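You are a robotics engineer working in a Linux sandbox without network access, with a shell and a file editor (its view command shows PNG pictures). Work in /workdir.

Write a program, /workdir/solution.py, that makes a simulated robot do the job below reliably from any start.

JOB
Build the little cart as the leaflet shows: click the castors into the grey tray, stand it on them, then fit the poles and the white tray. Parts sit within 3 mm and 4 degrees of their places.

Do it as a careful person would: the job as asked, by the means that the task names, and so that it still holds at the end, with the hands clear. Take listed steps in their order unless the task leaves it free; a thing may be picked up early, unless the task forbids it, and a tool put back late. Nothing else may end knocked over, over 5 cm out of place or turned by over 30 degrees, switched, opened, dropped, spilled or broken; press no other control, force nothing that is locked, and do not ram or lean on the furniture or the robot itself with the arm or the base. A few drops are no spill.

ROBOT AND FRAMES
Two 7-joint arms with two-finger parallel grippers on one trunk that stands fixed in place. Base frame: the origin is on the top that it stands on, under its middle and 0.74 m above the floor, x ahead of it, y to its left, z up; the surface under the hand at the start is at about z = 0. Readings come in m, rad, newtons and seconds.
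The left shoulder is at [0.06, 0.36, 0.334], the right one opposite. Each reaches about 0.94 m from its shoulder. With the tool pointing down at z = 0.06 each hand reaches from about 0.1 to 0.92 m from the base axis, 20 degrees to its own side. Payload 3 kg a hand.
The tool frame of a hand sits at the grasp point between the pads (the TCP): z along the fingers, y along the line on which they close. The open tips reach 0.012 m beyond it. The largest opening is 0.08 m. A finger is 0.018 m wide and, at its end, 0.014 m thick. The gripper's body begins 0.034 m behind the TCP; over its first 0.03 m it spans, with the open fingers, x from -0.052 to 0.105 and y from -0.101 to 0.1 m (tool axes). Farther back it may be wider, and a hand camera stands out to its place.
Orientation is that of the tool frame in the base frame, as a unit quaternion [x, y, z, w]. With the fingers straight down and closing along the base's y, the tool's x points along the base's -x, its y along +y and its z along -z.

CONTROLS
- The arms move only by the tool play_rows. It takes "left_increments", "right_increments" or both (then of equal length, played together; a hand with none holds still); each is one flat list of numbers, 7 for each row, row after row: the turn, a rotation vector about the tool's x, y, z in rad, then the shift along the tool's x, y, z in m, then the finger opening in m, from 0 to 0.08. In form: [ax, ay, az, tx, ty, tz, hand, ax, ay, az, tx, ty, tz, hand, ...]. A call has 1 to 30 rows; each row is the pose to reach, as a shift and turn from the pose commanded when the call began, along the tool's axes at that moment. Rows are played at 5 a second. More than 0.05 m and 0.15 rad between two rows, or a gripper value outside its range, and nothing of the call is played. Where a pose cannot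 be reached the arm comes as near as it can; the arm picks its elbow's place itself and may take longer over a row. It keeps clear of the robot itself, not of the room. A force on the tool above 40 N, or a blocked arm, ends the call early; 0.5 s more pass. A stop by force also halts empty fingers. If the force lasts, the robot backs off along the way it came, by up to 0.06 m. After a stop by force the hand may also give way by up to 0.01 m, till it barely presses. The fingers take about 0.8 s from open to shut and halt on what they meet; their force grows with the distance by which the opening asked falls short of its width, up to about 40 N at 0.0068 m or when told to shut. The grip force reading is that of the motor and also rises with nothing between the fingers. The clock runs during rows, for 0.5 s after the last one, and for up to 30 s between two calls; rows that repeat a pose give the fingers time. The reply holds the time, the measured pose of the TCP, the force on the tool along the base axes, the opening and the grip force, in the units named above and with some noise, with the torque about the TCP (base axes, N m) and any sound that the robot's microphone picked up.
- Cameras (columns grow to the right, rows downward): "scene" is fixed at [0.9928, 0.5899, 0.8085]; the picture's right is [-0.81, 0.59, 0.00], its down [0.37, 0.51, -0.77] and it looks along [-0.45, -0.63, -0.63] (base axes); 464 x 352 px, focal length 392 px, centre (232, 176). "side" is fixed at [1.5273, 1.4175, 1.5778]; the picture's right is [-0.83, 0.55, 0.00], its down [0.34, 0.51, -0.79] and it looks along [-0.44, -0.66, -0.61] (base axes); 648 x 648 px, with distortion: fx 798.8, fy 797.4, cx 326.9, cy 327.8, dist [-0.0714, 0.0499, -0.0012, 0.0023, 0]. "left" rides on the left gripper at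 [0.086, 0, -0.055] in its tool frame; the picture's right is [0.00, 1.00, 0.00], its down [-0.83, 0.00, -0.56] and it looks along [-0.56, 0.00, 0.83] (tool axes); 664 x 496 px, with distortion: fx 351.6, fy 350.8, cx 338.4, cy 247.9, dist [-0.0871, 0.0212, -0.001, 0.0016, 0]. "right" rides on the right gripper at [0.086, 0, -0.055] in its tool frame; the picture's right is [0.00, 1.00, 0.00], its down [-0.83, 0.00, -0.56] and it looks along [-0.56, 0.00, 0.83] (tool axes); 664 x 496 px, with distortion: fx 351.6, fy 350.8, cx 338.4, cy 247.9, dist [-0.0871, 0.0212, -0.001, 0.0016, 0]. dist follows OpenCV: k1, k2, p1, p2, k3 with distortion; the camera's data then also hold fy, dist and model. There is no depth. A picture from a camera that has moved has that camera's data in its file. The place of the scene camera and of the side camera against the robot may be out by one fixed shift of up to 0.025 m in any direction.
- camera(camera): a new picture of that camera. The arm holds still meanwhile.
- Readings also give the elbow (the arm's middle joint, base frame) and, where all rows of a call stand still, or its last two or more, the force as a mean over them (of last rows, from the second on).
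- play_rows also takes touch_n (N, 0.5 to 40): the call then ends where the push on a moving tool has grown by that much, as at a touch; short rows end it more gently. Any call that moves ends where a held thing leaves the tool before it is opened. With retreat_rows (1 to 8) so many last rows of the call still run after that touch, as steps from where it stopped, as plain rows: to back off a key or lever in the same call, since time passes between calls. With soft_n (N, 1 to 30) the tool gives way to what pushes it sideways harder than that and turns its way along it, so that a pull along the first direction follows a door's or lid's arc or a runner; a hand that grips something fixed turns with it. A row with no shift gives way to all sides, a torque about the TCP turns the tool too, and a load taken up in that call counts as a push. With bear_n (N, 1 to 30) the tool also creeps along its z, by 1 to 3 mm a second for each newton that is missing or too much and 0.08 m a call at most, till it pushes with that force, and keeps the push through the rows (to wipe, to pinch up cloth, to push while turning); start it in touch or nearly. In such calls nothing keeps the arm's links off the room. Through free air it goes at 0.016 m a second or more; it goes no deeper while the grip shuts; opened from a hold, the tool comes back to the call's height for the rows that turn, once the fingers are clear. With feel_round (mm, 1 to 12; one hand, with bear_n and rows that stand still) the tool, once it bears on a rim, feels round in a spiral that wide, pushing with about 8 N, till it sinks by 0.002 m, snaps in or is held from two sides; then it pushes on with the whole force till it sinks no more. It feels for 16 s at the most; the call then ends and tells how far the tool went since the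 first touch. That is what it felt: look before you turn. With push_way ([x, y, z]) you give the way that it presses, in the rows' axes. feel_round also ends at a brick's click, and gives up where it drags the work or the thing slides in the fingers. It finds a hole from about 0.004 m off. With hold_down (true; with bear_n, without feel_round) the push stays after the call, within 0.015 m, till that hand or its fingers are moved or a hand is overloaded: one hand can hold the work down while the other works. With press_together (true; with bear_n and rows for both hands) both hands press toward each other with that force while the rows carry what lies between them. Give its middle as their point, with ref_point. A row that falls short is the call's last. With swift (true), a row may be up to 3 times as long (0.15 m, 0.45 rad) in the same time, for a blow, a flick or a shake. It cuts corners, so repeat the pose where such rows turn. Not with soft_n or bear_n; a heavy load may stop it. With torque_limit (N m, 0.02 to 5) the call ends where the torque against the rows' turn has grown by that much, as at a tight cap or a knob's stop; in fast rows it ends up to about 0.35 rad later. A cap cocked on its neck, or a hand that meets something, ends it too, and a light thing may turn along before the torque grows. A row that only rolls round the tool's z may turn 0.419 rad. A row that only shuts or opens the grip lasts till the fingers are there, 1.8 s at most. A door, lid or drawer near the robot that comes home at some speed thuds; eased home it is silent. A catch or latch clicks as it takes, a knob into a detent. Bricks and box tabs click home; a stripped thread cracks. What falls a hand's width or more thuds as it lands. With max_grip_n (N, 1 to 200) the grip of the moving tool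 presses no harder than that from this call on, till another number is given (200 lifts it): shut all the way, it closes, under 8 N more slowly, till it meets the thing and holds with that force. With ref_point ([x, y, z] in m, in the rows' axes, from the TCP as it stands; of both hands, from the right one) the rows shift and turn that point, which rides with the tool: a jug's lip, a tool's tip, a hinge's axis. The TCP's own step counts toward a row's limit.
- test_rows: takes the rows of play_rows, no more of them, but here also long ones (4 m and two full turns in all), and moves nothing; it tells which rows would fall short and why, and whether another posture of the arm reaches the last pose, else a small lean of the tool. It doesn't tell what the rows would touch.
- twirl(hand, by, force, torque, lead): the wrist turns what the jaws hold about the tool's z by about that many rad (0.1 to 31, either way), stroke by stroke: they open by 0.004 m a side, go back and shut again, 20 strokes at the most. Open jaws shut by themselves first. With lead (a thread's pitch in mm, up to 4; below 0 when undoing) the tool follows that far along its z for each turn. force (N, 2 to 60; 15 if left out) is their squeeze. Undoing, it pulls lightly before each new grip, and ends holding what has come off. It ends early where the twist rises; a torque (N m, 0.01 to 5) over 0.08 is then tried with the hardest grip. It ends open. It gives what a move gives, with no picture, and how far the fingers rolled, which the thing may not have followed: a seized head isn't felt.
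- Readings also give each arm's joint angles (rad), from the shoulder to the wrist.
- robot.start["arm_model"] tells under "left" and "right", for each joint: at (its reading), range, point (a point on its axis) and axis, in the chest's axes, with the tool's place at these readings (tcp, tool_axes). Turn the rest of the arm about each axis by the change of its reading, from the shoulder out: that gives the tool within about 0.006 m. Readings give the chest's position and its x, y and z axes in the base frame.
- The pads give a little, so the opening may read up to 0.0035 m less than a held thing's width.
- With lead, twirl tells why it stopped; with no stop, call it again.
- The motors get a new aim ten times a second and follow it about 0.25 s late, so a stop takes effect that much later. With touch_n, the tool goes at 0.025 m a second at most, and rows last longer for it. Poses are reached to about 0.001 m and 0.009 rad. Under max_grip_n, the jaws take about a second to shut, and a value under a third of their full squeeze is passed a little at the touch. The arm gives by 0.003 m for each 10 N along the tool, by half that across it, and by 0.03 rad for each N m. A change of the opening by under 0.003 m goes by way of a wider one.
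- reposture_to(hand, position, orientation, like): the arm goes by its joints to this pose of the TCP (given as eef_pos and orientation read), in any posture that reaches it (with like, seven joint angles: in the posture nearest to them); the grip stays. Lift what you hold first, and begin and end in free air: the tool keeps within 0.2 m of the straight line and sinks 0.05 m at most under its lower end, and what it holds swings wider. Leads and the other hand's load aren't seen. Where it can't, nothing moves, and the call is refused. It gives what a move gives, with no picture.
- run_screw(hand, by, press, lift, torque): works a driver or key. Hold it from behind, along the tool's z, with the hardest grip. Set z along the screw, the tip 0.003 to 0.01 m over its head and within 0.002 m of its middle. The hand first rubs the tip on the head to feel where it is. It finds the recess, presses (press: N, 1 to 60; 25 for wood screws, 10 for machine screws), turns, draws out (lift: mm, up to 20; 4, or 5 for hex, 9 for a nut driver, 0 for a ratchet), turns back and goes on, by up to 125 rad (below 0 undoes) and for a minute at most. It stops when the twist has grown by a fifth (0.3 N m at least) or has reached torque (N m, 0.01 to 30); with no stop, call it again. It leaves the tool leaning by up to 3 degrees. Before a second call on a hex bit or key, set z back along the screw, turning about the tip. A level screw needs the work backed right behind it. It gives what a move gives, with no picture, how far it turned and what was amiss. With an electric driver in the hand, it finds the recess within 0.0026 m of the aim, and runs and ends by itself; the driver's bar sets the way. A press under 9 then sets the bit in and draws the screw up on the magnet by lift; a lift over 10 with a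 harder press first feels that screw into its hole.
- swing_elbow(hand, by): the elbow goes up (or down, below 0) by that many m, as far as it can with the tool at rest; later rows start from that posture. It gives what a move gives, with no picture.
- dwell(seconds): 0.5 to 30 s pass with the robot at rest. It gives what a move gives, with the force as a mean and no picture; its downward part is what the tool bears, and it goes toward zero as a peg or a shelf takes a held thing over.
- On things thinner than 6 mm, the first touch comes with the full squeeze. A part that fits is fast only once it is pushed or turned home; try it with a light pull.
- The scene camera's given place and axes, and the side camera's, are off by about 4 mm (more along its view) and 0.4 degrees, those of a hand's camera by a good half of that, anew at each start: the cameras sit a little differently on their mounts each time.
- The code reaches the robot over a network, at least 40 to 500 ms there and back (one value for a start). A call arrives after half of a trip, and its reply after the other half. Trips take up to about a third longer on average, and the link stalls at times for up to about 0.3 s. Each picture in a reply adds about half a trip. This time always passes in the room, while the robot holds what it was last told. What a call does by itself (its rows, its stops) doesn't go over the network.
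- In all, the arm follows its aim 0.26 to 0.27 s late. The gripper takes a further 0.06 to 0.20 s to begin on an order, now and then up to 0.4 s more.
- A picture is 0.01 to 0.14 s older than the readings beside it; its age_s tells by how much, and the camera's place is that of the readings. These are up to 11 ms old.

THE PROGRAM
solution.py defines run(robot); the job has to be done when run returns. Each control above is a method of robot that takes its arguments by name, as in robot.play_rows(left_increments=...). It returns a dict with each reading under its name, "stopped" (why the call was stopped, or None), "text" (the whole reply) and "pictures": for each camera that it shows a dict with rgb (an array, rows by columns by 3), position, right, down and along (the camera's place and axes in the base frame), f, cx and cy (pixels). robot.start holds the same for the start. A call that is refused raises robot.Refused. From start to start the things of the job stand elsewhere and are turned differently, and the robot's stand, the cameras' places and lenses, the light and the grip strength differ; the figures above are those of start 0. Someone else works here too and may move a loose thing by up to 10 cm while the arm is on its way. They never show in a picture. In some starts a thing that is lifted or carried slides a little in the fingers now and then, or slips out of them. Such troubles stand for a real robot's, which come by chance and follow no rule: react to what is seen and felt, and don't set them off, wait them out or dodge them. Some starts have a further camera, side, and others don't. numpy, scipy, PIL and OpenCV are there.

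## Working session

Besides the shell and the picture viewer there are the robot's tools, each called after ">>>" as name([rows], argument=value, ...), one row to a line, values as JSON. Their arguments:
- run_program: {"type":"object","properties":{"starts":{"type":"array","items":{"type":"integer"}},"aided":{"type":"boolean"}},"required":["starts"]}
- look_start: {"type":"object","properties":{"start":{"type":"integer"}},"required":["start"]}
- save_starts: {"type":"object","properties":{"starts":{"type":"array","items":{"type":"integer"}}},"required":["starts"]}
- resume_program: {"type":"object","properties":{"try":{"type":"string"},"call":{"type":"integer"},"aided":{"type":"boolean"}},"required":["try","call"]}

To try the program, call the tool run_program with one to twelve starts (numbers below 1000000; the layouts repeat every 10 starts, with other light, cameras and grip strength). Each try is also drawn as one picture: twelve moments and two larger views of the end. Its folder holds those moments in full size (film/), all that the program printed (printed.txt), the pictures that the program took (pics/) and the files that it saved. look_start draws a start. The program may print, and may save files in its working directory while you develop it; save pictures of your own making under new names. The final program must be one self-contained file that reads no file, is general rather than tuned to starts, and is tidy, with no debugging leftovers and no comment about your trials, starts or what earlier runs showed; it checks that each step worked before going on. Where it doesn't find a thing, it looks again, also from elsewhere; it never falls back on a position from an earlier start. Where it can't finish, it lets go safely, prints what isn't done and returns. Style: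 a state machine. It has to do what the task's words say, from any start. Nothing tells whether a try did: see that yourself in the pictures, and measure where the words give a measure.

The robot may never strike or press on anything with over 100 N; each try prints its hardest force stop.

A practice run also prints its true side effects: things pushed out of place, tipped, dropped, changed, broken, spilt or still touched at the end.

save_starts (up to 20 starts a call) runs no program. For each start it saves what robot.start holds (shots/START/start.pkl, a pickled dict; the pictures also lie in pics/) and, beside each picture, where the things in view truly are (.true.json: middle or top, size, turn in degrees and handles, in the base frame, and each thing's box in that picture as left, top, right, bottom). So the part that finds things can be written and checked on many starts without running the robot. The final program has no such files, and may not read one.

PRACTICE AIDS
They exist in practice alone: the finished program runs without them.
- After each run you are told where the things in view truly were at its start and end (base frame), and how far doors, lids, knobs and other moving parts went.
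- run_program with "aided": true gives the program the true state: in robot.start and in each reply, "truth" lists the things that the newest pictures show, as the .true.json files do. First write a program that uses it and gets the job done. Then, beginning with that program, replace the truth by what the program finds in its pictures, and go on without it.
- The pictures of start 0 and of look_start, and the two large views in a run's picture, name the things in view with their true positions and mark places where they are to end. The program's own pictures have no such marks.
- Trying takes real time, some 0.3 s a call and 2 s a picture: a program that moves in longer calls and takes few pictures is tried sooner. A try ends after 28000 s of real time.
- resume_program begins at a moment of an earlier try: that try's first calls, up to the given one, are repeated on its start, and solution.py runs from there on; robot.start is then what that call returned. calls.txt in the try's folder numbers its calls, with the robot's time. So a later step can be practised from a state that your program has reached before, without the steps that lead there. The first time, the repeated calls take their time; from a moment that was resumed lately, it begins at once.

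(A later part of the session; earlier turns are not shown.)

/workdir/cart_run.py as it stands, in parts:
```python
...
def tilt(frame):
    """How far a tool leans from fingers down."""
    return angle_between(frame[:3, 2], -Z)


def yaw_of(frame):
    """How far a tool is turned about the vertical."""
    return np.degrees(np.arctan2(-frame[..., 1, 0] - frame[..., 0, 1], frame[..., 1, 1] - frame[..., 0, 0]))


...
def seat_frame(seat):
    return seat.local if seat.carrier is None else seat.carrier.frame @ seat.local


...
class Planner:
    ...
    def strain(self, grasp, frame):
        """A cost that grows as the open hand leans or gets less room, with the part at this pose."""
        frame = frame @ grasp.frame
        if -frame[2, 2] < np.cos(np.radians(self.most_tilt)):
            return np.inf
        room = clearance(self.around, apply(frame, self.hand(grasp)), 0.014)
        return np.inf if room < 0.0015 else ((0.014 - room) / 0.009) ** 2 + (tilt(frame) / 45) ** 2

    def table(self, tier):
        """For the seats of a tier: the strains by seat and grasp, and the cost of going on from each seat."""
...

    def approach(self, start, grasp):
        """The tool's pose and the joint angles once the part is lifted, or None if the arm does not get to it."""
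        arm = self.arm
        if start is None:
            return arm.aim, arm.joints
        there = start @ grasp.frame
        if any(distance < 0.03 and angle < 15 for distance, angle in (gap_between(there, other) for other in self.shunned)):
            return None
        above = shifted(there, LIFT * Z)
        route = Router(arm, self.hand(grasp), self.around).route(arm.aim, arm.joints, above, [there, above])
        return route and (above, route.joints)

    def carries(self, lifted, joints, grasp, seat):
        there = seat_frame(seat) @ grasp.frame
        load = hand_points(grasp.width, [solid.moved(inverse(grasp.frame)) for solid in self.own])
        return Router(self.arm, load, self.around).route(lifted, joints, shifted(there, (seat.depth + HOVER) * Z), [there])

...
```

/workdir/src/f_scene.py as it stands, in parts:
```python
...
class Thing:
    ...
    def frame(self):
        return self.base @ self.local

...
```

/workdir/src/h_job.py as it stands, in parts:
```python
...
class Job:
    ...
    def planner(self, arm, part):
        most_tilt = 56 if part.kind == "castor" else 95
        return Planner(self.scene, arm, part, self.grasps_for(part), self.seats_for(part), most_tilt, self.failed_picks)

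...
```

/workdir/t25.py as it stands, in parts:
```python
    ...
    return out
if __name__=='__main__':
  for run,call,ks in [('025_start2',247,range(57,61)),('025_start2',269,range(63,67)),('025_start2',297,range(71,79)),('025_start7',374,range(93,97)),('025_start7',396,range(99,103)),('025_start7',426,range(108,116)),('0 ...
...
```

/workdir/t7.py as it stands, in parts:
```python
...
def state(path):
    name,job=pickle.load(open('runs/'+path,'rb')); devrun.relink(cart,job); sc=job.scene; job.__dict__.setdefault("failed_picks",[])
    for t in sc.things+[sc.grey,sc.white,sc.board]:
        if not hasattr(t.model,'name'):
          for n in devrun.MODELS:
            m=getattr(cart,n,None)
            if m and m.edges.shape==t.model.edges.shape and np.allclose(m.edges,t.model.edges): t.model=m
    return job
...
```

```bash
cd /workdir && cat src/a_geometry.py src/b_models.py
```

```text
"""Build the little cart: castors into the grey tray, turn it over, poles, white tray.

The parts are found by fitting models of them to the pictures of the hand cameras.  Moves
are planned against those models, and a state machine checks each step before the next.
Lengths are in metres and angles in degrees, unless a name or a docstring says otherwise.
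"""
import copy
import itertools
from collections import namedtuple
from functools import cached_property

import cv2
import numpy as np
from scipy.spatial.transform import Rotation


class Trouble(Exception):
    """A step did not go as planned."""


# ---------------------------------------------------------------------------- geometry

X, Y, Z = np.eye(3)
MM = 0.001
DOWN = np.diag([-1.0, 1.0, -1.0])


def unit(v):
    return np.asarray(v, float) / (np.linalg.norm(v, axis=-1, keepdims=True) + 1e-12)


def turn(axis, degrees):
    return cv2.Rodrigues(unit(axis) * np.radians(degrees))[0]


def pose(position=(0, 0, 0), rotation=None):
    result = np.eye(4)
    result[:3, 3] = position
    if rotation is not None:
        result[:3, :3] = rotation
    return result


def inverse(frame):
    return pose(-frame[:3, :3].T @ frame[:3, 3], frame[:3, :3].T)


def apply(frame, points):
    return np.asarray(points, float) @ frame[:3, :3].T + frame[:3, 3]


def shifted(frame, shift):
    return pose(frame[:3, 3] + shift, frame[:3, :3])


def twist(values):
    """The pose given by a shift and a rotation vector (rad)."""
    return pose(values[:3], cv2.Rodrigues(np.array(values[3:6], float))[0])


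def rotation_vector(rotation):
    return cv2.Rodrigues(np.ascontiguousarray(rotation))[0].ravel()


def angle_between(a, b):
    return float(np.degrees(np.arccos(np.clip(unit(a) @ unit(b), -1, 1))))


def gap_between(a, b):
    """Distance and angle between two poses."""
    angle = np.linalg.norm(rotation_vector(a[:3, :3].T @ b[:3, :3]))
    return float(np.linalg.norm(a[:3, 3] - b[:3, 3])), float(np.degrees(angle))


def heading(vector):
    return float(np.degrees(np.arctan2(vector[1], vector[0])))


def wrapped(degrees, period=360.0):
    return (degrees + period / 2) % period - period / 2


def axes(z, x_hint=None):
    """The rotation whose z is given and whose x lies nearest to the hint."""
    z = unit(z)
    if x_hint is None:
        x_hint = X if abs(z[0]) < 0.9 else Y
    y = unit(np.cross(z, x_hint))
    return np.column_stack([np.cross(y, z), y, z])


def tool(position, yaw=0.0, pitch=0.0):
    """A tool pose: fingers down, pitched about their closing line, turned about the vertical."""
    return pose(position, turn(Z, yaw) @ turn(Y, pitch) @ DOWN)


def tilt(frame):
    """How far a tool leans from fingers down."""
    return angle_between(frame[:3, 2], -Z)


def yaw_of(frame):
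    """How far a tool is turned about the vertical."""
    return np.degrees(np.arctan2(-frame[..., 1, 0] - frame[..., 0, 1], frame[..., 1, 1] - frame[..., 0, 0]))


def glide(start, end, step, swing, extra_turn=0.0):
    """The poses along a straight move, at most a step and a swing (degrees) apart."""
    lean, end_lean = (rotation_vector(turn(Z, -yaw_of(frame)) @ frame[:3, :3] @ DOWN) for frame in (start, end))
    yaw, spin = yaw_of(start), wrapped(yaw_of(end) - yaw_of(start)) + extra_turn
    way = end[:3, 3] - start[:3, 3]
    angle = np.hypot(spin, np.degrees(np.linalg.norm(end_lean - lean)))
    count = int(np.ceil(max(np.linalg.norm(way) / step, angle / swing, 1)))
    return [pose(start[:3, 3] + share * way,
                 turn(Z, yaw + share * spin) @ cv2.Rodrigues(lean + share * (end_lean - lean))[0] @ DOWN)
            for share in np.arange(1, count + 1) / count]


class Solid:
    """A box, or a rod along its own z, for lines of sight and for clearances."""

    def __init__(self, frame, half, is_rod=False):
        self.frame, self.half, self.is_rod = frame, np.array(half, float), is_rod

    def moved(self, frame):
        return Solid(frame @ self.frame, self.half, self.is_rod)

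    @cached_property
    def bounds(self):
        reach = np.abs(self.frame[:3, :3]) @ self.half
        return np.array([self.frame[:3, 3] - reach, self.frame[:3, 3] + reach])

    def distance(self, points):
        local = np.abs((points - self.frame[:3, 3]) @ self.frame[:3, :3])
        if self.is_rod:
            over = np.stack([np.hypot(local[..., 0], local[..., 1]), local[..., 2]], -1) - self.half[1:]
        else:
            over = local - self.half
        return np.linalg.norm(np.maximum(over, 0), axis=-1) + np.minimum(over.max(-1), 0)

    def hides(self, eye, points, grown=0.0):
        """Which of the points lie behind this solid, seen from the eye."""
        half = np.maximum(self.half + grown, 1e-5)
        start = (eye - self.frame[:3, 3]) @ self.frame[:3, :3]
        ray = (points - eye) @ self.frame[:3, :3] + 1e-12
        a, b = (-half - start) / ray, (half - start) / ray
        enter, leave = np.minimum(a, b), np.maximum(a, b)
        if not self.is_rod:
            enter, leave = enter.max(-1), leave.min(-1)
            return (enter < leave) & (enter < 1) & (leave > 0)
        square = (ray[..., :2] ** 2).sum(-1)
        middle = -(ray[..., :2] * start[..., :2]).sum(-1) / square
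        spread = middle ** 2 - ((start[..., :2] ** 2).sum(-1) - half[0] ** 2) / square
        root = np.sqrt(np.maximum(spread, 0))
        enter, leave = np.maximum(enter[..., 2], middle - root), np.minimum(leave[..., 2], middle + root)
        return (spread > 0) & (enter < leave) & (enter < 1) & (leave > 0)

    def skin(self, spacing):
        """Points that cover the surface, and their outward normals."""
        def spread(half):
            return np.linspace(-half, half, int(np.ceil(2 * half / spacing)) + 1)

        points, normals = [], []
        if self.is_rod:
            radius, half = self.half[1:]
            for r, heights, on_end in [(radius, spread(half), False)] + [
                    (r, (-half, half), True) for r in np.arange(radius - spacing / 2, 0, -spacing)]:
                around = np.linspace(0, 2 * np.pi, max(4, int(2 * np.pi * r / spacing)), endpoint=False)
                for a, z in itertools.product(around, heights):
                    points.append([r * np.cos(a), r * np.sin(a), z])
                    normals.append(Z * np.sign(z) if on_end else [np.cos(a), np.sin(a), 0])
        else:
            for k, side in itertools.product(range(3), (-1, 1)):
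                ranges = [[side * h] if i == k else spread(h) for i, h in enumerate(self.half)]
                face = list(itertools.product(*ranges))
                points += face
                normals += [side * np.eye(3)[k]] * len(face)
        return apply(self.frame, points), np.array(normals) @ self.frame[:3, :3].T


def box(xs, ys, zs):
    """A box from its ranges in mm."""
    ranges = np.array([xs, ys, zs], float) * MM
    return Solid(pose(ranges.mean(1)), np.abs(ranges[:, 1] - ranges[:, 0]) / 2)


def rod(a, b, radius):
    """A rod from its ends and radius in mm."""
    a, b = np.array(a, float) * MM, np.array(b, float) * MM
    return Solid(pose((a + b) / 2, axes(b - a)), [radius * MM, radius * MM, np.linalg.norm(b - a) / 2], True)


def hidden(solids, eye, points, grown=0.0):
    """Which of the points lie behind one of the solids, seen from the eye."""
    result, sights = np.zeros(len(points), bool), unit(points - eye)
    for solid in solids:
        centre = solid.frame[:3, 3] - eye
        beside = centre @ centre - np.linalg.norm(solid.half + abs(grown)) ** 2
        near = np.flatnonzero(sights @ centre > (np.sqrt(beside) if beside > 0 else -np.inf))
        if len(near):
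            result[near] |= solid.hides(eye, points[near], grown)
    return result


def skin_of(solids, spacing):
    return np.vstack([solid.skin(spacing)[0] for solid in solids])


def clearance(solids, points, limit=0.05):
    """The least distance from the points to the solids, counted up to a limit."""
    points = points.reshape(-1, 3)
    columns = np.ascontiguousarray(points.T)
    bounds = np.array([solid.bounds for solid in solids])
    gaps = np.maximum(bounds[:, 0] - columns.max(1), columns.min(1) - bounds[:, 1]).max(1)
    for k in np.argsort(gaps):
        reach = max(limit, 0)
        if gaps[k] > reach:
            break
        near = ((columns > bounds[k, 0, :, None] - reach) & (columns < bounds[k, 1, :, None] + reach)).all(0)
        if near.any():
            limit = min(limit, solids[k].distance(points[near]).min())
    return limit


# ------------------------------------------------------------------------------ models
# An edge is a set of rows: point, tangent, outward direction, and whether the outward side
# is the brighter (1), the darker (-1) or either (0).  Shapes are written in mm.

def ring(centre, axis, radius, shade=0, arc=(0, 360), spacing=2.0, x_hint=None):
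    count = max(3, int(np.radians(arc[1] - arc[0]) * radius / spacing))
    a = np.radians(arc[0] + (np.arange(count) + 0.5) / count * (arc[1] - arc[0]))
    frame = axes(axis, x_hint)
    outward = np.column_stack([np.cos(a), np.sin(a), 0 * a]) @ frame.T
    points = (np.array(centre) + radius * outward) * MM
    return np.column_stack([points, np.cross(frame[:, 2], outward), outward, np.full(count, shade)])


def line(a, b, outward, shade=0, spacing=6.0):
    a, b = np.array(a, float), np.array(b, float)
    count = max(2, int(np.linalg.norm(b - a) / spacing))
    points = (a + ((np.arange(count) + 0.5) / count)[:, None] * (b - a)) * MM
    return np.column_stack([points, np.tile(np.r_[unit(b - a), unit(outward), shade], (count, 1))])


def outline(xs, ys, z, corner=0.0, shade=0, spacing=6.0):
    """A level rectangle with rounded corners."""
    edges = []
    for x, side in zip(xs, (-X, X)):
        edges.append(line((x, ys[0] + corner, z), (x, ys[1] - corner, z), side, shade, spacing))
    for y, side in zip(ys, (-Y, Y)):
        edges.append(line((xs[0] + corner, y, z), (xs[1] - corner, y, z), side, shade, spacing))
    if corner:
        for (i, j), start in zip(((1, 1), (0, 1), (0, 0), (1, 0)), range(0, 360, 90)):
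            centre = (xs[i] + corner * (1 - 2 * i), ys[j] + corner * (1 - 2 * j), z)
            edges.append(ring(centre, Z, corner, shade, (start, start + 90), spacing / 2))
    return np.vstack(edges)


class Model:
    """The solids of a thing, its fixed edges, and the rods whose flanks show as edges.

    A flank is (rod, shade, lowest z, highest z).  The screens are what hides an edge.
    """

    def __init__(self, solids, edges, flanks=(), spacing=2.0, screens=None):
        self.solids, self.edges, self.flanks, self.spacing = solids, np.vstack(edges), flanks, spacing
        self.screens = solids if screens is None else screens

    def at(self, frame):
        return [solid.moved(frame) for solid in self.solids]

    def seen_from(self, eye):
        """The edges that show from a point given in the model's own frame."""
        edges = [self.edges]
        for solid, shade, lowest, highest in self.flanks:
            centre, axis, (radius, half) = solid.frame[:3, 3], solid.frame[:3, 2], solid.half[1:]
            toward = (eye - centre) - ((eye - centre) @ axis) * axis
            cosine = radius / (np.linalg.norm(toward) + 1e-9)
            for side in (-1, 1) if cosine < 0.9 else ():
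                outward = cosine * unit(toward) + side * np.sqrt(1 - cosine ** 2) * np.cross(axis, unit(toward))
                ends = [(centre + radius * outward + end * half * axis) / MM for end in (-1, 1)]
                flank = line(*ends, outward, shade, self.spacing)
                edges.append(flank[(flank[:, 2] > lowest * MM) & (flank[:, 2] < highest * MM)])
        edges = np.vstack(edges)
        return edges[~hidden(self.screens, eye, edges[:, :3], -0.3 * MM)]


# A tray: origin between the tops of its corner posts, z out of the open side, x along it.
CORNERS = [(-123, -78), (123, -78), (123, 78), (-123, 78)]
POSTS = np.array([(x, y, 0) for x, y in CORNERS]) * MM
GREY_HEIGHT = 0.042
GREY_RIM = -0.006
GREY_BELLY = -0.028
WHITE_HEIGHT = 0.041
RIB_Y = 0.040
WALL_Y = 0.093
SOCKET_DEPTH = 0.024
WHITE_SOCKET_DEPTH = 0.020


def tray(height, rim, belly, edges):
    shell = [box((-134, 134), (-89, 89), (belly, belly + 3))]
    for side in (-1, 1):
        shell += [box((-125, 125), (91.5 * side, 94.5 * side), (belly, rim)),
                  box((136.5 * side, 139.5 * side), (-80, 80), (belly, rim)),
                  box((-100, 100), (38 * side, 42 * side), (1.2 - height, belly))]
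    posts = [rod((x, y, -height), (x, y, 0), 12) for x, y in CORNERS]
    cores = [rod((x, y, 2.5 - height), (x, y, -2.5), 12) for x, y in CORNERS]
    edges = edges + [outline((-139.5, 139.5), (-94.5, 94.5), z, 15.7) for z in (rim, belly)]
    return Model(shell + posts, edges, [(post, 0, -height, belly - 1) for post in posts], 2.5, shell + cores)


GREY_BELLY_UP = tray(42, -6.1, -28, [ring((x, y, -42), Z, 12, -1) for x, y in CORNERS]
                     + [ring((x, y, -40.6), Z, 4.2, 1, spacing=1.0) for x, y in CORNERS]
                     + [outline((-99.6, 99.6), (y - 1.9, y + 1.9), -40.8, 0, -1) for y in (-40, 40)])
GREY_UPRIGHT = tray(42, -6.1, -28, [ring((x, y, 0), Z, 12, -1) for x, y in CORNERS]
                    + [ring((x, y, 0), Z, 8.65, 1) for x, y in CORNERS]
                    + [outline((-136.7, 136.7), (-91.7, 91.7), -6, 13, 1)])
WHITE_UPRIGHT = tray(41, -0.5, -21.5, [ring((x, y, 0), Z, 11.8, -1) for x, y in CORNERS]
                     + [outline((-136.4, 136.4), (-91.4, 91.4), -0.5, 13, 1)])

# The parts board: origin under its middle, x from the poles' block to the castors' block.
BOARD_BLOCKS = [((-155, 155), (-95, 95), 8.4), ((15, 135), (-70, 70), 24.8), ((-140, -20), (-70, 70), 39)]
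BOARD_HOLES = [(x, y) for x in (115, 35) for y in (40, -40)]
BOARD = Model([box(xs, ys, (0, z)) for xs, ys, z in BOARD_BLOCKS],
              [outline(xs, ys, z) for xs, ys, z in BOARD_BLOCKS]
              + [ring((x, y, 24.8), Z, 4.65, 1, spacing=1.5) for x, y in BOARD_HOLES])
BOARD_POLE_HOLES = [(x, y) for x in (-45, -115) for y in (40, -40)]
BOARD_HOLE_MOUTHS = [rod((x, y, 38), (x, y, 40), 9) for x, y in BOARD_POLE_HOLES]

# A castor: origin in the middle of the axle, z along the stem, x toward the stem's side.
WHEEL_RADIUS = 0.0205
WHEEL_WIDTH = 0.036
SHOULDER = np.array([0.010, 0.0, 0.0265])
STEM_TIP = np.array([0.010, 0.0, 0.0385])
WHEEL = rod((0, -18, 0), (0, 18, 0), 20.5)
HOOD = rod((0, -16.9, 0), (0, 16.9, 0), 22.4)
HOOD_LIP = -5.0
NECK = rod((10, 0, 10), (10, 0, 26.5), 10.3)
STEM = rod((10, 0, 26.5), (10, 0, 38.5), 3.9)
TAB = box((-29.2, -16), (-3.5, 3.5), (12, 15.8))


def castor():
    edges = [ring((10, 0, 26.4), Z, 9.8, spacing=1.5), ring((10, 0, 38.2), Z, 3.5, spacing=0.7)]
    edges += [line((-29.2, -3.5, z), (-29.2, 3.5, z), -X, 0, 1.5) for z in (12, 15.8)]
    flanks = [(rod((0, -4.1, 0), (0, 4.1, 0), 19.8), 0, -30, HOOD_LIP), (HOOD, 0, HOOD_LIP, 30),
              (NECK, 0, 17, 25.5), (STEM, 0, 26.5, 37.5)]
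    for side in (-1, 1):
        hub = ring((0, 4.1 * side, 0), Y, 19.8, -1, (16, 164), 1.5, X)
        hub[:, 6:9] = side * Y
        edges += [hub, ring((0, 17.55 * side, 0), Y, 20.05, 1, (16, 164), 1.5, X),
                  ring((0, 17.7 * side, 0), Y, 20, 1, (167, 373), 2, X),
                  ring((0, 16.9 * side, 0), Y, 22.4, 0, (167, 373), 2, X)]
        edges += [line((x * side, -16.9, z), (x * side, 16.9, z), -Z, 0, 2) for x, z in ((21.83, -5.04), (20.36, -4.7))]
        edges += [line((-29.2, 3.5 * side, z), (-19, 3.5 * side, z), side * Y, 0, 1.5) for z in (12, 15.8)]
        flanks.append((rod((0, 4.1 * side, 0), (0, 16.5 * side, 0), 20.5), 1, -30, HOOD_LIP))
    screens = [rod((0, -17.5, 0), (0, 17.5, 0), 19.6), rod((10, 0, 10), (10, 0, 26), 9.7),
               rod((10, 0, 26), (10, 0, 38), 3.6), TAB]
    screens += [rod((x, -16.8, z), (x, 16.8, z), 17.5) for x, z in ((-3.7, 2.8), (0, 4.6), (3.7, 2.8))]
    return Model([rod((0, -18, 1), (0, 18, 1), 21.5), NECK, STEM], edges, flanks, 1.5, screens)


def castor_paint():
    """Rows of point, normal and paint on a castor: 0 is dark, 1 light, 2 either of them, 3 red."""
    def painted(solid, paint, spacing, keep):
        points, normals = solid.skin(spacing * MM)
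        return np.column_stack([points, normals, np.full(len(points), paint)])[keep(points, np.abs(normals[:, 1]) > 0.9)]

    def tread(points, on_end):
        return ~on_end & (points[:, 2] < (HOOD_LIP - 1) * MM)

    def outside(points, _):
        return HOOD.distance(points) > 0

    return np.vstack([
        painted(rod((0, -15.6, 0), (0, -6.8, 0), 20), 0, 4.5, tread),
        painted(rod((0, 6.8, 0), (0, 15.6, 0), 20), 0, 4.5, tread),
        painted(rod((0, -2, 0), (0, 2, 0), 19.5), 1, 4.5, tread),
        painted(rod((0, -17.5, 0), (0, 17.5, 0), 19.5), 0, 4.5, lambda _, on_end: on_end),
        painted(rod((0, -15, 0), (0, 15, 0), 22), 1, 4.5, lambda p, on_end: ~on_end & (p[:, 2] > (HOOD_LIP + 1) * MM)),
        painted(rod((10, 0, 10), (10, 0, 25.5), 9), 2, 4.5, outside),
        painted(rod((10, 0, 28), (10, 0, 37), 3), 2, 3.0, outside),
        painted(box((-28.5, -20), (-2.4, 2.4), (13, 15)), 3, 2.5, outside)])


CASTOR = castor()
CASTOR_PAINT = castor_paint()

# A pole: origin in its middle, z along it.
POLE_LENGTH = 0.180
POLE_RADIUS = 0.008
POLE = Model([rod((0, 0, -90), (0, 0, 90), 8)],
             [ring((0, 0, z * end), Z, radius, spacing=1.0) for z, radius in ((87.5, 8), (90, 6.3)) for end in (-1, 1)],
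             [(rod((0, 0, -87), (0, 0, 87), 8), 0, -90, 90)], 4.0,
             [rod((0, 0, -87.5), (0, 0, 87.5), 8), rod((0, 0, -90), (0, 0, 90), 6.3)])

# Where the parts sit on the board and in the grey tray, in the frames of these.
BOARD_CASTOR_SEATS = [pose(np.array([x, y, 25]) * MM, turn(X, 180)) @ pose(-SHOULDER) for x, y in BOARD_HOLES]
BOARD_POLE_SEATS = [pose(np.array([x, y, 99]) * MM) for x, y in BOARD_POLE_HOLES]
CART_CASTOR_SEATS = [pose([x * MM, y * MM, -GREY_HEIGHT], turn(Z, 90)) @ pose(-SHOULDER) for x, y in CORNERS]
CART_POLE_SEATS = [pose([x * MM, y * MM, POLE_LENGTH / 2 - SOCKET_DEPTH]) for x, y in CORNERS]


def finger_solids(opening):
    """The two fingers in the tool's frame."""
    inner = opening / 2 / MM
    solids = []
    for side in (-1, 1):
        solids.append(box((-9, 9), (side * inner, side * (inner + 14)), (-8, 12)))
        shank = pose(np.array([0, side * (inner + 16), -19]) * MM, turn(X, 26 * side))
        solids.append(Solid(shank, np.array([10.5, 4.5, 15]) * MM))
        solids.append(box((-11, 11), (side * (inner + 11), side * (inner + 27)), (-36, -24)))
    return solids


CAMERA_AT = np.array([0.086, 0.0, -0.055])
CAMERA_LOOKS = unit([-0.56, 0.0, 0.83])
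HAND_SOLIDS = [box((-21, 21), (-101, 101), (-70, -34)), box((-29, 29), (-101, 101), (-108, -70)),
               box((-53, -21), (-19, 19), (-79, -41)), rod((25, 0, -95), (88, 0, -70), 6),
               Solid(pose(np.array([93, 0, -65]) * MM, turn(Y, -34)), np.array([13, 17, 13]) * MM),
               box((-38, 38), (-94, 0), (-150, -110)), box((-6, 6), (0, 104), (-130, -108)),
               rod((0, 0, -108), (0, 0, -295), 47)]
```

```bash
cd /workdir && cat > t27.py <<'EOF'
from t7 import *
def why(job,arm,part):
    pl=job.planner(arm,part); start=part.frame
    print(arm.side,part.centre,'x',start[:3,0],'y',start[:3,1],'z',start[:3,2],'seats',[len(t) for t in pl.tiers])
    ok=[(g.cost+pl.strain(g,start),g) for g in pl.grasps]; ok=sorted([o for o in ok if np.isfinite(o[0])],key=lambda o:o[0])
    print(' pick grasps',len(ok))
    seen=set()
    for c,g in ok:
        way=g.frame[:3,:3].round(2).tobytes()
        if way in seen: continue
        seen.add(way); T=start@g.frame; t=time.time(); a=pl.approach(start,g)
        i=pl.grasps.index(g) if False else [k for k,h in enumerate(pl.grasps) if h is g][0]
        n=[int(np.isfinite(pl.table(t_)[0][:,i]+pl.table(t_)[1]).sum()) for t_ in (0,1)]
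        print('  ',round(c,2),'tilt',round(tilt(T)),'yaw',round(yaw_of(T)),g[1:],'approach',a and np.round(a[1],2),'seats',n,round(time.time()-t,1))
if __name__=='__main__':
  for r in sys.argv[1:]:
    job=state(r)
    for part in job.scene.on(None,'castor'): why(job,job.right,part)
EOF
python t27.py 028_start5/state90.pkl 028_start3/state142.pkl 028_start6/state118.pkl 2>&1 | cut -c1-200 | head -120
```

```text
right [ 0.6929 -0.4161  0.0198] x [-0.0245 -0.1054 -0.9941] y [ 0.9997 -0.0072 -0.0239] z [-0.0046 -0.9944  0.1055] seats [1, 0]
 pick grasps 0
right [ 0.5423 -0.6095  0.0195] x [ 0.0425 -0.0776 -0.9961] y [ 0.8302  0.5574 -0.008 ] z [ 0.5558 -0.8266  0.0881] seats [1, 0]
 pick grasps 0
right [ 0.3711 -0.6102  0.0189] x [-0.0807 -0.0689 -0.9944] y [ 0.6844 -0.7291 -0.005 ] z [-0.7246 -0.681   0.106 ] seats [1, 0]
 pick grasps 0
```

```bash
cd /workdir && sed -i 's/^    job=state(r)$/    job=state(r); job.scene.unknown=[]/' t27.py && python t27.py 028_start5/state90.pkl 028_start3/state142.pkl 028_start6/state118.pkl 2>&1 | cut -c1-170 | awk '/^right/{n=0} {n++} n<26'
```

```text
right [ 0.6929 -0.4161  0.0198] x [-0.0245 -0.1054 -0.9941] y [ 0.9997 -0.0072 -0.0239] z [-0.0046 -0.9944  0.1055] seats [1, 223]
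 pick grasps 26
   1.94 tilt 4 yaw -90 (0.044, 0.036, 1.0, False) approach [-0.48  0.7   0.4   1.84 -0.29  0.7   1.65] seats [0, 42] 16.2
   1.94 tilt 4 yaw 90 (0.044, 0.036, 1.0, False) approach [-0.37  0.67  0.28  1.85 -0.17  0.69 -1.57] seats [0, 38] 0.1
   2.02 tilt 6 yaw 90 (0.044, 0.036, 1.0, False) approach [-0.35  0.67  0.29  1.84 -0.45  0.71 -1.33] seats [0, 38] 0.1
   2.02 tilt 6 yaw -90 (0.044, 0.036, 1.0, False) approach [-0.45  0.7   0.41  1.83 -0.56  0.75  1.88] seats [0, 42] 0.1
   2.35 tilt 14 yaw -91 (0.044, 0.036, 1.0, False) approach [-0.5   0.71  0.39  1.82 -0.02  0.72  1.41] seats [0, 37] 0.1
   2.35 tilt 14 yaw 89 (0.044, 0.036, 1.0, False) approach [-0.38  0.68  0.27  1.83  0.1   0.72 -1.81] seats [0, 36] 0.1
   2.45 tilt 16 yaw 90 (0.044, 0.036, 1.0, False) approach [-0.33  0.68  0.32  1.82 -0.7   0.8  -1.11] seats [0, 45] 0.1
   2.45 tilt 16 yaw -90 (0.044, 0.036, 1.0, False) approach [ 0.08  0.65 -0.13  1.86 -0.32  0.68  1.81] seats [0, 49] 0.1
   2.84 tilt 24 yaw -91 (0.044, 0.036, 1.0, False) approach [-0.53  0.73  0.39  1.79  0.21  0.78  1.21] seats [0, 35] 0.1
   2.84 tilt 24 yaw 89 (0.044, 0.036, 1.0, False) approach [-0.4   0.7   0.25  1.79  0.35  0.8  -2.01] seats [0, 25] 0.1
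   2.95 tilt 26 yaw 90 (0.044, 0.036, 1.0, False) approach [-0.31  0.71  0.36  1.79 -0.91  0.93 -0.94] seats [0, 49] 0.1
   2.95 tilt 26 yaw -90 (0.044, 0.036, 1.0, False) approach [ 0.23  0.68 -0.25  1.84 -0.46  0.73  1.96] seats [0, 43] 0.1
   3.37 tilt 34 yaw -91 (0.044, 0.036, 1.0, False) approach [-0.55  0.77  0.38  1.73  0.4   0.89  1.05] seats [0, 28] 0.1
   3.37 tilt 34 yaw 89 (0.044, 0.036, 1.0, False) approach [-0.4   0.74  0.21  1.73  0.54  0.93 -2.18] seats [0, 17] 0.1
   3.49 tilt 36 yaw 90 (0.044, 0.036, 1.0, False) approach [-0.29  0.75  0.39  1.75 -1.08  1.08 -0.81] seats [0, 44] 0.1
   3.49 tilt 36 yaw -90 (0.044, 0.036, 1.0, False) approach [ 0.65  0.85 -0.68  1.82 -0.2   0.72  1.86] seats [0, 34] 0.1
   6.48 tilt 4 yaw -110 (0.062, 0.042, 5.0, True) approach [-0.41  0.68  0.33  1.84 -0.22  0.69  1.95] seats [0, 42] 0.1
   6.48 tilt 4 yaw 70 (0.062, 0.042, 5.0, True) approach [-0.38  0.68  0.29  1.84 -0.19  0.68 -1.21] seats [0, 38] 0.1
   6.53 tilt 6 yaw 110 (0.062, 0.042, 5.0, True) approach [-0.33  0.67  0.27  1.84 -0.43  0.71 -1.69] seats [0, 38] 0.1
   6.53 tilt 6 yaw -70 (0.062, 0.042, 5.0, True) approach [-0.46  0.7   0.41  1.83 -0.56  0.74  1.53] seats [0, 46] 0.1
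   6.55 tilt 14 yaw -111 (0.062, 0.042, 5.0, True) approach [-0.51  0.72  0.41  1.82 -0.04  0.71  1.77] seats [0, 36] 0.1
   6.55 tilt 14 yaw 69 (0.062, 0.042, 5.0, True) approach [-0.4   0.69  0.29  1.82  0.08  0.71 -1.45] seats [0, 37] 0.1
   6.63 tilt 16 yaw 110 (0.062, 0.042, 5.0, True) approach [-0.31  0.69  0.3   1.82 -0.69  0.79 -1.47] seats [0, 39] 0.1
right [ 0.5423 -0.6095  0.0195] x [ 0.0425 -0.0776 -0.9961] y [ 0.8302  0.5574 -0.008 ] z [ 0.5558 -0.8266  0.0881] seats [1, 224]
 pick grasps 19
   0.69 tilt 5 yaw -56 (0.056, 0.036, 0.3, False) approach [-1.13  0.55  0.6   2.23 -0.79  0.49  1.08] seats [0, 22] 14.4
   0.98 tilt 15 yaw -56 (0.056, 0.036, 0.3, False) approach [-0.98  0.5   0.42  2.27 -1.09  0.33  1.38] seats [0, 33] 0.1
   1.33 tilt 25 yaw -56 (0.056, 0.036, 0.3, False) approach None seats [0, 30] 0.1
   1.33 tilt 25 yaw 124 (0.056, 0.036, 0.3, False) approach None seats [0, 33] 0.6
   2.0 tilt 15 yaw 124 (0.056, 0.036, 0.3, False) approach [-0.97  0.49  0.42  2.27 -1.09  0.33 -1.76] seats [0, 28] 0.2
   2.11 tilt 35 yaw 124 (0.056, 0.036, 0.3, False) approach [-0.    0.54 -0.53  2.18 -2.05  0.07 -0.53] seats [0, 26] 0.1
   2.65 tilt 35 yaw -56 (0.044, 0.036, 1.0, False) approach None seats [0, 24] 0.1
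   5.35 tilt 5 yaw -76 (0.062, 0.042, 5.0, True) approach [-1.13  0.55  0.6   2.23 -0.78  0.49  1.42] seats [0, 28] 0.1
   5.43 tilt 5 yaw -76 (0.062, 0.042, 5.0, True) approach [-0.5   0.47  0.02  2.18  0.05  0.58  0.8 ] seats [0, 22] 0.1
   6.12 tilt 15 yaw -76 (0.062, 0.042, 5.0, True) approach [-1.02  0.5   0.46  2.27 -1.12  0.35  1.75] seats [0, 29] 0.1
   7.21 tilt 25 yaw 104 (0.062, 0.042, 5.0, True) approach [-0.38  0.46 -0.19  2.27 -1.39  0.11 -0.98] seats [0, 29] 0.1
   7.21 tilt 25 yaw -76 (0.062, 0.042, 5.0, True) approach None seats [0, 29] 0.1
right [ 0.3711 -0.6102  0.0189] x [-0.0807 -0.0689 -0.9944] y [ 0.6844 -0.7291 -0.005 ] z [-0.7246 -0.681   0.106 ] seats [1, 224]
 pick grasps 17
   1.47 tilt 26 yaw -137 (0.056, 0.036, 0.3, False) approach None seats [0, 13] 14.5
   1.47 tilt 26 yaw 43 (0.056, 0.036, 0.3, False) approach [-0.97  0.26  0.37  2.56 -0.94  0.69 -0.51] seats [0, 13] 0.1
   1.65 tilt 16 yaw 43 (0.056, 0.036, 0.3, False) approach [-0.5   0.21 -0.15  2.64 -0.63  0.42 -0.81] seats [0, 11] 0.1
   1.65 tilt 16 yaw -137 (0.056, 0.036, 0.3, False) approach None seats [0, 13] 0.1
   1.87 tilt 36 yaw 43 (0.056, 0.036, 0.3, False) approach None seats [0, 13] 0.1
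   2.53 tilt 46 yaw 43 (0.056, 0.036, 0.3, False) approach None seats [0, 13] 0.1
   2.68 tilt 36 yaw -137 (0.044, 0.036, 1.0, False) approach None seats [0, 13] 0.1
   5.48 tilt 4 yaw -117 (0.062, 0.042, 5.0, True) approach [-1.31  0.23  0.54  2.71 -0.22  0.24  1.48] seats [0, 11] 0.2
   5.58 tilt 6 yaw -117 (0.062, 0.042, 5.0, True) approach [-0.61  0.2  -0.08  2.69 -0.32  0.29  1.66] seats [0, 10] 0.1
   6.49 tilt 16 yaw -117 (0.062, 0.042, 5.0, True) approach None seats [0, 11] 0.1
```

```bash
cd /workdir && cat > t28.py <<'EOF'
from t7 import *
job=state(sys.argv[1]); sc=job.scene; sc.unknown=[]; arm=job.right
part=sc.on(None,'castor')[0]
for keep in (True,False):
  if not keep: sc.things=[t for t in sc.things if t.carrier is not sc.grey]
  pl=job.planner(arm,part); pl.most_tilt=90
  for seat in pl.tiers[0]:
    F=seat_frame(seat); print('seat',F[:3,3],'x',F[:3,0])
    for g in pl.grasps:
        if g.cost==0.3 and (F@g.frame)[:3,2]@F[:3,0]>0.45 and tilt(F@g.frame)<75:
            T=F@g.frame; s=pl.strain(g,F)
            r=None
            if np.isfinite(s): r=pl.carries(arm.aim,arm.joints,g,seat)
            print('   tilt',round(tilt(T)),'yaw',round(yaw_of(T)),'z',T[:3,2],round(s,2),r and np.round(r.joints,2), r and len(r.stops))
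EOF
python t28.py 028_start6/state118.pkl; grep -n "leant" runs/02[67]*/trace.txt | cut -c1-300 | head
```

```text
seat [ 0.5679 -0.2171  0.0694] x [1.     0.0005 0.0005]
   tilt 30 yaw -180 z [ 0.5004 -0.0006 -0.8658] 0.45 [ 0.99  0.61 -0.78  2.49 -0.61 -0.38 -2.1 ] 9
   tilt 30 yaw 0 z [ 0.5004 -0.0006 -0.8658] 1.7 [ 0.99  0.61 -0.78  2.49 -0.6  -0.39  1.04] 10
   tilt 40 yaw -180 z [ 0.6431 -0.0004 -0.7657] 0.79 None None
   tilt 40 yaw 0 z [ 0.6431 -0.0004 -0.7657] 1.52 None None
   tilt 50 yaw -180 z [ 0.7663 -0.0003 -0.6424] 1.24 None None
   tilt 50 yaw 0 z [ 0.7663 -0.0003 -0.6424] inf None None
   tilt 60 yaw -180 z [ 0.8663 -0.0001 -0.4996] 1.94 None None
   tilt 60 yaw 0 z [ 0.8663 -0.0001 -0.4996] inf None None
   tilt 70 yaw -180 z [ 0.9399  0.0001 -0.3416] inf None None
   tilt 70 yaw 0 z [ 0.9399  0.0001 -0.3416] inf None None
seat [ 0.4119 -0.2172  0.0693] x [1.     0.0005 0.0005]
   tilt 30 yaw -180 z [ 0.5004 -0.0006 -0.8658] 0.45 [ 0.11  0.18  0.2   2.66 -2.39  0.27 -0.48] 0
   tilt 30 yaw 0 z [ 0.5004 -0.0006 -0.8658] 0.45 None None
   tilt 40 yaw -180 z [ 0.6431 -0.0004 -0.7657] 0.79 None None
   tilt 40 yaw 0 z [ 0.6431 -0.0004 -0.7657] 0.79 None None
   tilt 50 yaw -180 z [ 0.7663 -0.0003 -0.6424] inf None None
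   tilt 50 yaw 0 z [ 0.7663 -0.0003 -0.6424] inf None None
   tilt 60 yaw -180 z [ 0.8663 -0.0001 -0.4996] inf None None
   tilt 60 yaw 0 z [ 0.8663 -0.0001 -0.4996] inf None None
   tilt 70 yaw -180 z [ 0.9399  0.0001 -0.3416] inf None None
   tilt 70 yaw 0 z [ 0.9399  0.0001 -0.3416] inf None None
seat [0.4118 0.0288 0.0691] x [1.     0.0005 0.0005]
   tilt 30 yaw -180 z [ 0.5004 -0.0006 -0.8658] 0.45 [ 0.68  0.41  0.15  2.32 -1.49  0.43 -0.94] 0
   tilt 30 yaw 0 z [ 0.5004 -0.0006 -0.8658] 0.45 None None
   tilt 40 yaw -180 z [ 0.6431 -0.0004 -0.7657] 0.79 [ 0.59  0.42  0.31  2.33 -1.75  0.63 -0.69] 0
   tilt 40 yaw 0 z [ 0.6431 -0.0004 -0.7657] 0.79 None None
   tilt 50 yaw -180 z [ 0.7663 -0.0003 -0.6424] inf None None
   tilt 50 yaw 0 z [ 0.7663 -0.0003 -0.6424] inf None None
   tilt 60 yaw -180 z [ 0.8663 -0.0001 -0.4996] inf None None
   tilt 60 yaw 0 z [ 0.8663 -0.0001 -0.4996] inf None None
   tilt 70 yaw -180 z [ 0.9399  0.0001 -0.3416] inf None None
   tilt 70 yaw 0 z [ 0.9399  0.0001 -0.3416] inf None None
seat [0.5678 0.0289 0.0692] x [1.     0.0005 0.0005]
   tilt 30 yaw -180 z [ 0.5004 -0.0006 -0.8658] 0.45 [ 0.73  0.61 -0.11  2.   -1.16  0.27 -1.39] 0
   tilt 30 yaw 0 z [ 0.5004 -0.0006 -0.8658] 0.45 [ 0.35  0.64  0.3   1.97 -1.41  0.45  1.84] 0
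   tilt 40 yaw -180 z [ 0.6431 -0.0004 -0.7657] 0.79 [ 0.64  0.61  0.02  1.98 -1.66  0.41 -0.95] 0
   tilt 40 yaw 0 z [ 0.6431 -0.0004 -0.7657] 1.43 [ 1.38  0.81 -0.8   2.04 -1.07 -0.03  1.97] 10
   tilt 50 yaw -180 z [ 0.7663 -0.0003 -0.6424] 1.24 [ 0.57  0.62  0.15  2.01 -1.95  0.62 -0.7 ] 0
   tilt 50 yaw 0 z [ 0.7663 -0.0003 -0.6424] inf None None
   tilt 60 yaw -180 z [ 0.8663 -0.0001 -0.4996] 1.78 [ 0.54  0.64  0.24  2.05 -2.12  0.85 -0.55] 0
   tilt 60 yaw 0 z [ 0.8663 -0.0001 -0.4996] inf None None
   tilt 70 yaw -180 z [ 0.9399  0.0001 -0.3416] 3.33 [ 0.54  0.68  0.28  2.08 -2.23  1.08 -0.46] 0
   tilt 70 yaw 0 z [ 0.9399  0.0001 -0.3416] inf None None
seat [ 0.5679 -0.2171  0.0694] x [1.     0.0005 0.0005]
   tilt 30 yaw -180 z [ 0.5004 -0.0006 -0.8658] 0.45 [ 0.99  0.61 -0.78  2.49 -0.61 -0.38 -2.1 ] 9
   tilt 30 yaw 0 z [ 0.5004 -0.0006 -0.8658] 0.45 [ 0.99  0.61 -0.78  2.49 -0.6  -0.39  1.04] 10
   tilt 40 yaw -180 z [ 0.6431 -0.0004 -0.7657] 0.79 None None
   tilt 40 yaw 0 z [ 0.6431 -0.0004 -0.7657] 1.43 None None
   tilt 50 yaw -180 z [ 0.7663 -0.0003 -0.6424] 1.24 None None
   tilt 50 yaw 0 z [ 0.7663 -0.0003 -0.6424] inf None None
   tilt 60 yaw -180 z [ 0.8663 -0.0001 -0.4996] 1.78 None None
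   tilt 60 yaw 0 z [ 0.8663 -0.0001 -0.4996] inf None None
   tilt 70 yaw -180 z [ 0.9399  0.0001 -0.3416] 3.33 None None
   tilt 70 yaw 0 z [ 0.9399  0.0001 -0.3416] inf None None
runs/027_start0/trace.txt:76:  [138] play_ r 354.3   [0.4163, -0.0714, 0.1843] F [-0.2, 0.0, 0.6] [-0.02, -0.02, 0.04] g 0.0305 ['the right upper arm leant on something, up to 4 N']
runs/027_start3/trace.txt:90:  [207] repos r 436.7   [0.4468, -0.0828, 0.2268] F [-0.2, -0.8, -0.2] [-0.04, -0.01, 0.04] g 0.0305 ['the right upper arm leant on something, up to 4 N']
```

```bash
cd /workdir && grep -n "^plan .* castor .*0\.05[0-9]*\]$" runs/0[12]*/trace.txt | cut -c1-200 | tail -12; diff /tmp/src_ctx7_begin/h_job.py src/h_job.py | head -80; for r in 028_start7 027_start0 027_start3; do grep "^plan .* castor\|^stray" runs/$r/trace.txt | cut -c1-150; done
```

```text
runs/021_start3/trace.txt:59:plan right castor [ 0.64   -0.55    0.0225] tilts 44.00000000025469 49.991436587636194 [ 0.6335 -0.3676  0.0521]
runs/025_start7/trace.txt:241:plan right castor [ 0.64   -0.25    0.0225] tilts 44.000000000254666 49.98190150729527 [ 0.6241 -0.4025  0.0519]
runs/025_start7/trace.txt:303:plan right castor [ 0.64   -0.25    0.0225] tilts 44.000000000254666 50.02623740226312 [ 0.6242 -0.4032  0.0524]
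runs/026_start3/trace.txt:169:plan right castor [ 0.3344 -0.3587  0.0227] tilts 4.774380439599118 49.873762746046026 [ 0.6247 -0.4323  0.0522]
runs/027_start3/trace.txt:68:plan right castor [ 0.64   -0.61    0.0225] tilts 44 50 0.3 [ 0.62   -0.4507  0.0517]
runs/027_start5/trace.txt:51:plan right castor [ 0.6937 -0.4163  0.0201] tilts 49 50 2.0 [ 0.633  -0.3671  0.0517]
3c3
< TAB_UP = turn(Y, 86)
---
> CASTOR_AT_REST = [pose(0.0225 * Z, turn(Y, angle)) for angle in (85, -135)]
22c22
<         self.last_part = None
---
>         self.last_part, self.failed_picks = None, []
72,74c72,74
<     def look_at(self, arm, thing, distance, count=1):
<         """Pictures of a thing from above, from different directions; fewer if there are no more open views."""
<         screens, pictures = self.scene.screens(thing, *self.scene.on(thing)), []
---
>     def look_at(self, arm, point, distance, count=1):
>         """Pictures of what is at a point, from different directions above it; fewer if there are no more open views."""
>         screens, pictures = [solid for solid in self.scene.screens() if solid.distance(point) > 0.015], []
78c78
<             pictures += self.look_toward(arm, thing.centre, screens, choices, pictures)
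---
>             pictures += self.look_toward(arm, point, screens, choices, pictures)
80a81,85
>     def look_round(self, arm, point, distance):
>         """Pictures of a point from above and from four sides."""
>         return [picture for yaw in (-60, 30, 120, 210) for picture in self.look_toward(
>             arm, point, [], itertools.product((distance, distance + 0.07), (yaw, yaw - 25, yaw + 25), (0, 12)))]
> 
145c150
<             return self.fetch_pole
---
>             return self.fetch_pole if scene.count("pole") >= 4 else self.seek_pole
156,158c161
<                     [Seat(board, frame @ pose(SHOULDER, turn(Z, yaw)) @ pose(-SHOULDER), 0.011, 5.0)
<                      for frame in scene.free_seats(board, BOARD_CASTOR_SEATS) for yaw in range(0, 360, 30)],
<                     self.table_seats(part, 0.05, spun(pose(0.0225 * Z, TAB_UP), 45))]
---
>                     self.table_seats(part, 0.05, [frame for rest in CASTOR_AT_REST for frame in spun(rest, 45)])]
188c191
<         return Planner(self.scene, arm, part, self.grasps_for(part), self.seats_for(part), most_tilt)
---
>         return Planner(self.scene, arm, part, self.grasps_for(part), self.seats_for(part), most_tilt, self.failed_picks)
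207c210
<         pictures = self.look_at(arm, stray, 0.22, 2)
---
>         pictures = self.look_at(arm, stray.centre, 0.22, 2)
219c222
<         if not self.scene.stays(grey, self.look_at(arm, grey, 0.33)):
---
>         if not self.scene.stays(grey, self.look_at(arm, grey.centre + 0.04 * Z, 0.29)):
222a226,239
>     def seek_pole(self):
>         """Look for a lost pole round whatever is not explained, then in the grey tray, then at the board."""
>         scene = self.scene
>         places = [thing.centre for thing in scene.things if thing.kind in ("stray", "unknown")]
>         scene.unknown = [anything_below(0.25)]
>         for place in places[:2] + [scene.grey.centre, scene.board.centre, scene.white.centre]:
>             arm = self.use(self.arms_for(place)[0])
>             pictures = self.look_round(arm, place * (1, 1, 0) + 0.06 * Z, 0.42)
>             guess = scene.guess_pole(pictures)
>             if guess is not None and scene.enter_pole(guess, pictures + self.look_at(arm, guess[:3, 3], 0.28, 2)):
>                 scene.unknown = []
>                 return self.decide
>         raise Trouble("a pole is not found")
> 
236c253
<                 print("plan", arm.side, part.kind, part.centre, "tilts", tilt(part.frame @ plan.grasp.frame), tilt(seat_frame(plan.seat) @ plan.grasp.frame), seat_frame(plan.seat)[:3, 3])
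---
>                 print("plan", arm.side, part.kind, part.centre, "tilts", round(tilt(part.frame @ plan.grasp.frame)), round(tilt(seat_frame(plan.seat) @ plan.grasp.frame)), plan.grasp.cost, seat_frame(plan.seat)[:3, 3])
238c255,257
<                 self.take(arm, part, plan.grasp)
---
>                 self.failed_picks.append(part.frame @ plan.grasp.frame)
>                 if self.take(arm, part, plan.grasp):
>                     self.failed_picks = []
239a259
>         self.failed_picks = []
243c263,266
<         """Come down on a part, making sure on the way that it is still there, and lift it."""
---
>         """Come down on a part, making sure on the way that it is still there, and lift it.
> 
plan right castor [ 0.6138 -0.4929  0.0511] tilts 1 0 0.3 [ 0.3782 -0.2448  0.0687]
plan right castor [ 0.5339 -0.4928  0.051 ] tilts 10 10 0.3 [0.3871 0.0009 0.0685]
stray [ 0.5756 -0.3311  0.0205] [ 0.5797 -0.3332  0.0206] [-0.9734  0.1345  0.1857] 0.7166439570615071
stray [ 0.4469 -0.5519  0.0239] [ 0.4493 -0.5488  0.0306] [-0.0591 -0.4651 -0.8833] 0.8797620563879043
plan right castor [ 0.5797 -0.3332  0.0206] tilts 1 5 1.0 [ 0.64   -0.25    0.0225]
stray [ 0.6374 -0.2497  0.0205] [ 0.6402 -0.2495  0.0195] [-0.711  -0.6965  0.0974] 0.7987092900139837
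stray [ 0.4469 -0.5519  0.0238] [ 0.4485 -0.5489  0.0297] [-0.0578 -0.4531 -0.8896] 0.7895600377084395
plan right castor [ 0.6402 -0.2495  0.0195] tilts 56 40 1.0 [ 0.5443 -0.0044  0.0686]
plan right castor [ 0.4485 -0.5489  0.0297] tilts 23 50 0.3 [ 0.5356 -0.2506  0.0685]
plan right castor [ 0.6158 -0.3636  0.0522] tilts 1 0 0.3 [ 0.3575 -0.1845  0.0689]
plan right castor [ 0.6144 -0.4433  0.0516] tilts 0 0 0.0 [0.3852 0.059  0.0695]
plan right castor [ 0.5343 -0.3632  0.0516] tilts 9 10 0.3 [ 0.511  -0.2029  0.0692]
stray [ 0.5561 -0.5235  0.0205] [ 0.5575 -0.5259  0.0202] [ 0.8777 -0.4699  0.094 ] 0.7395540576195404
plan right castor [ 0.5575 -0.5259  0.0202] tilts 15 16 1.0 [ 0.64   -0.55    0.0225]
plan right castor [ 0.64   -0.55    0.0225] tilts 44 50 0.3 [ 0.6193 -0.3547  0.052 ]
plan right castor [ 0.6194 -0.3546  0.0527] tilts 0 0 0.0 [0.5396 0.0425 0.0692]
plan right castor [ 0.6163 -0.4423  0.0513] tilts 0 0 0.0 [0.4006 0.0366 0.0689]
plan right castor [ 0.5351 -0.4423  0.0509] tilts 10 10 0.3 [ 0.4019 -0.21    0.0689]
stray [ 0.543  -0.6096  0.0205] [ 0.5421 -0.6092  0.0202] [ 0.5554 -0.8278  0.0791] 0.7570951004250641
stray [ 0.3291 -0.3588  0.0205] [ 0.3344 -0.3588  0.0218] [-0.7037  0.0973 -0.7038] 0.8338996012484508
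plan right castor [ 0.3344 -0.3588  0.0218] tilts 21 40 2.0 [0.5558 0.0366 0.0695]
plan right castor [ 0.5421 -0.6092  0.0202] tilts 5 4 0.3 [ 0.64   -0.61    0.0225]
plan right castor [ 0.64   -0.61    0.0225] tilts 24 24 0.3 [ 0.64   -0.61    0.0225]
plan right castor [ 0.64   -0.61    0.0225] tilts 44 50 0.3 [ 0.62   -0.4507  0.0517]
plan right castor [ 0.6199 -0.4513  0.0524] tilts 0 0 0.0 [ 0.5588 -0.2073  0.069 ]
```

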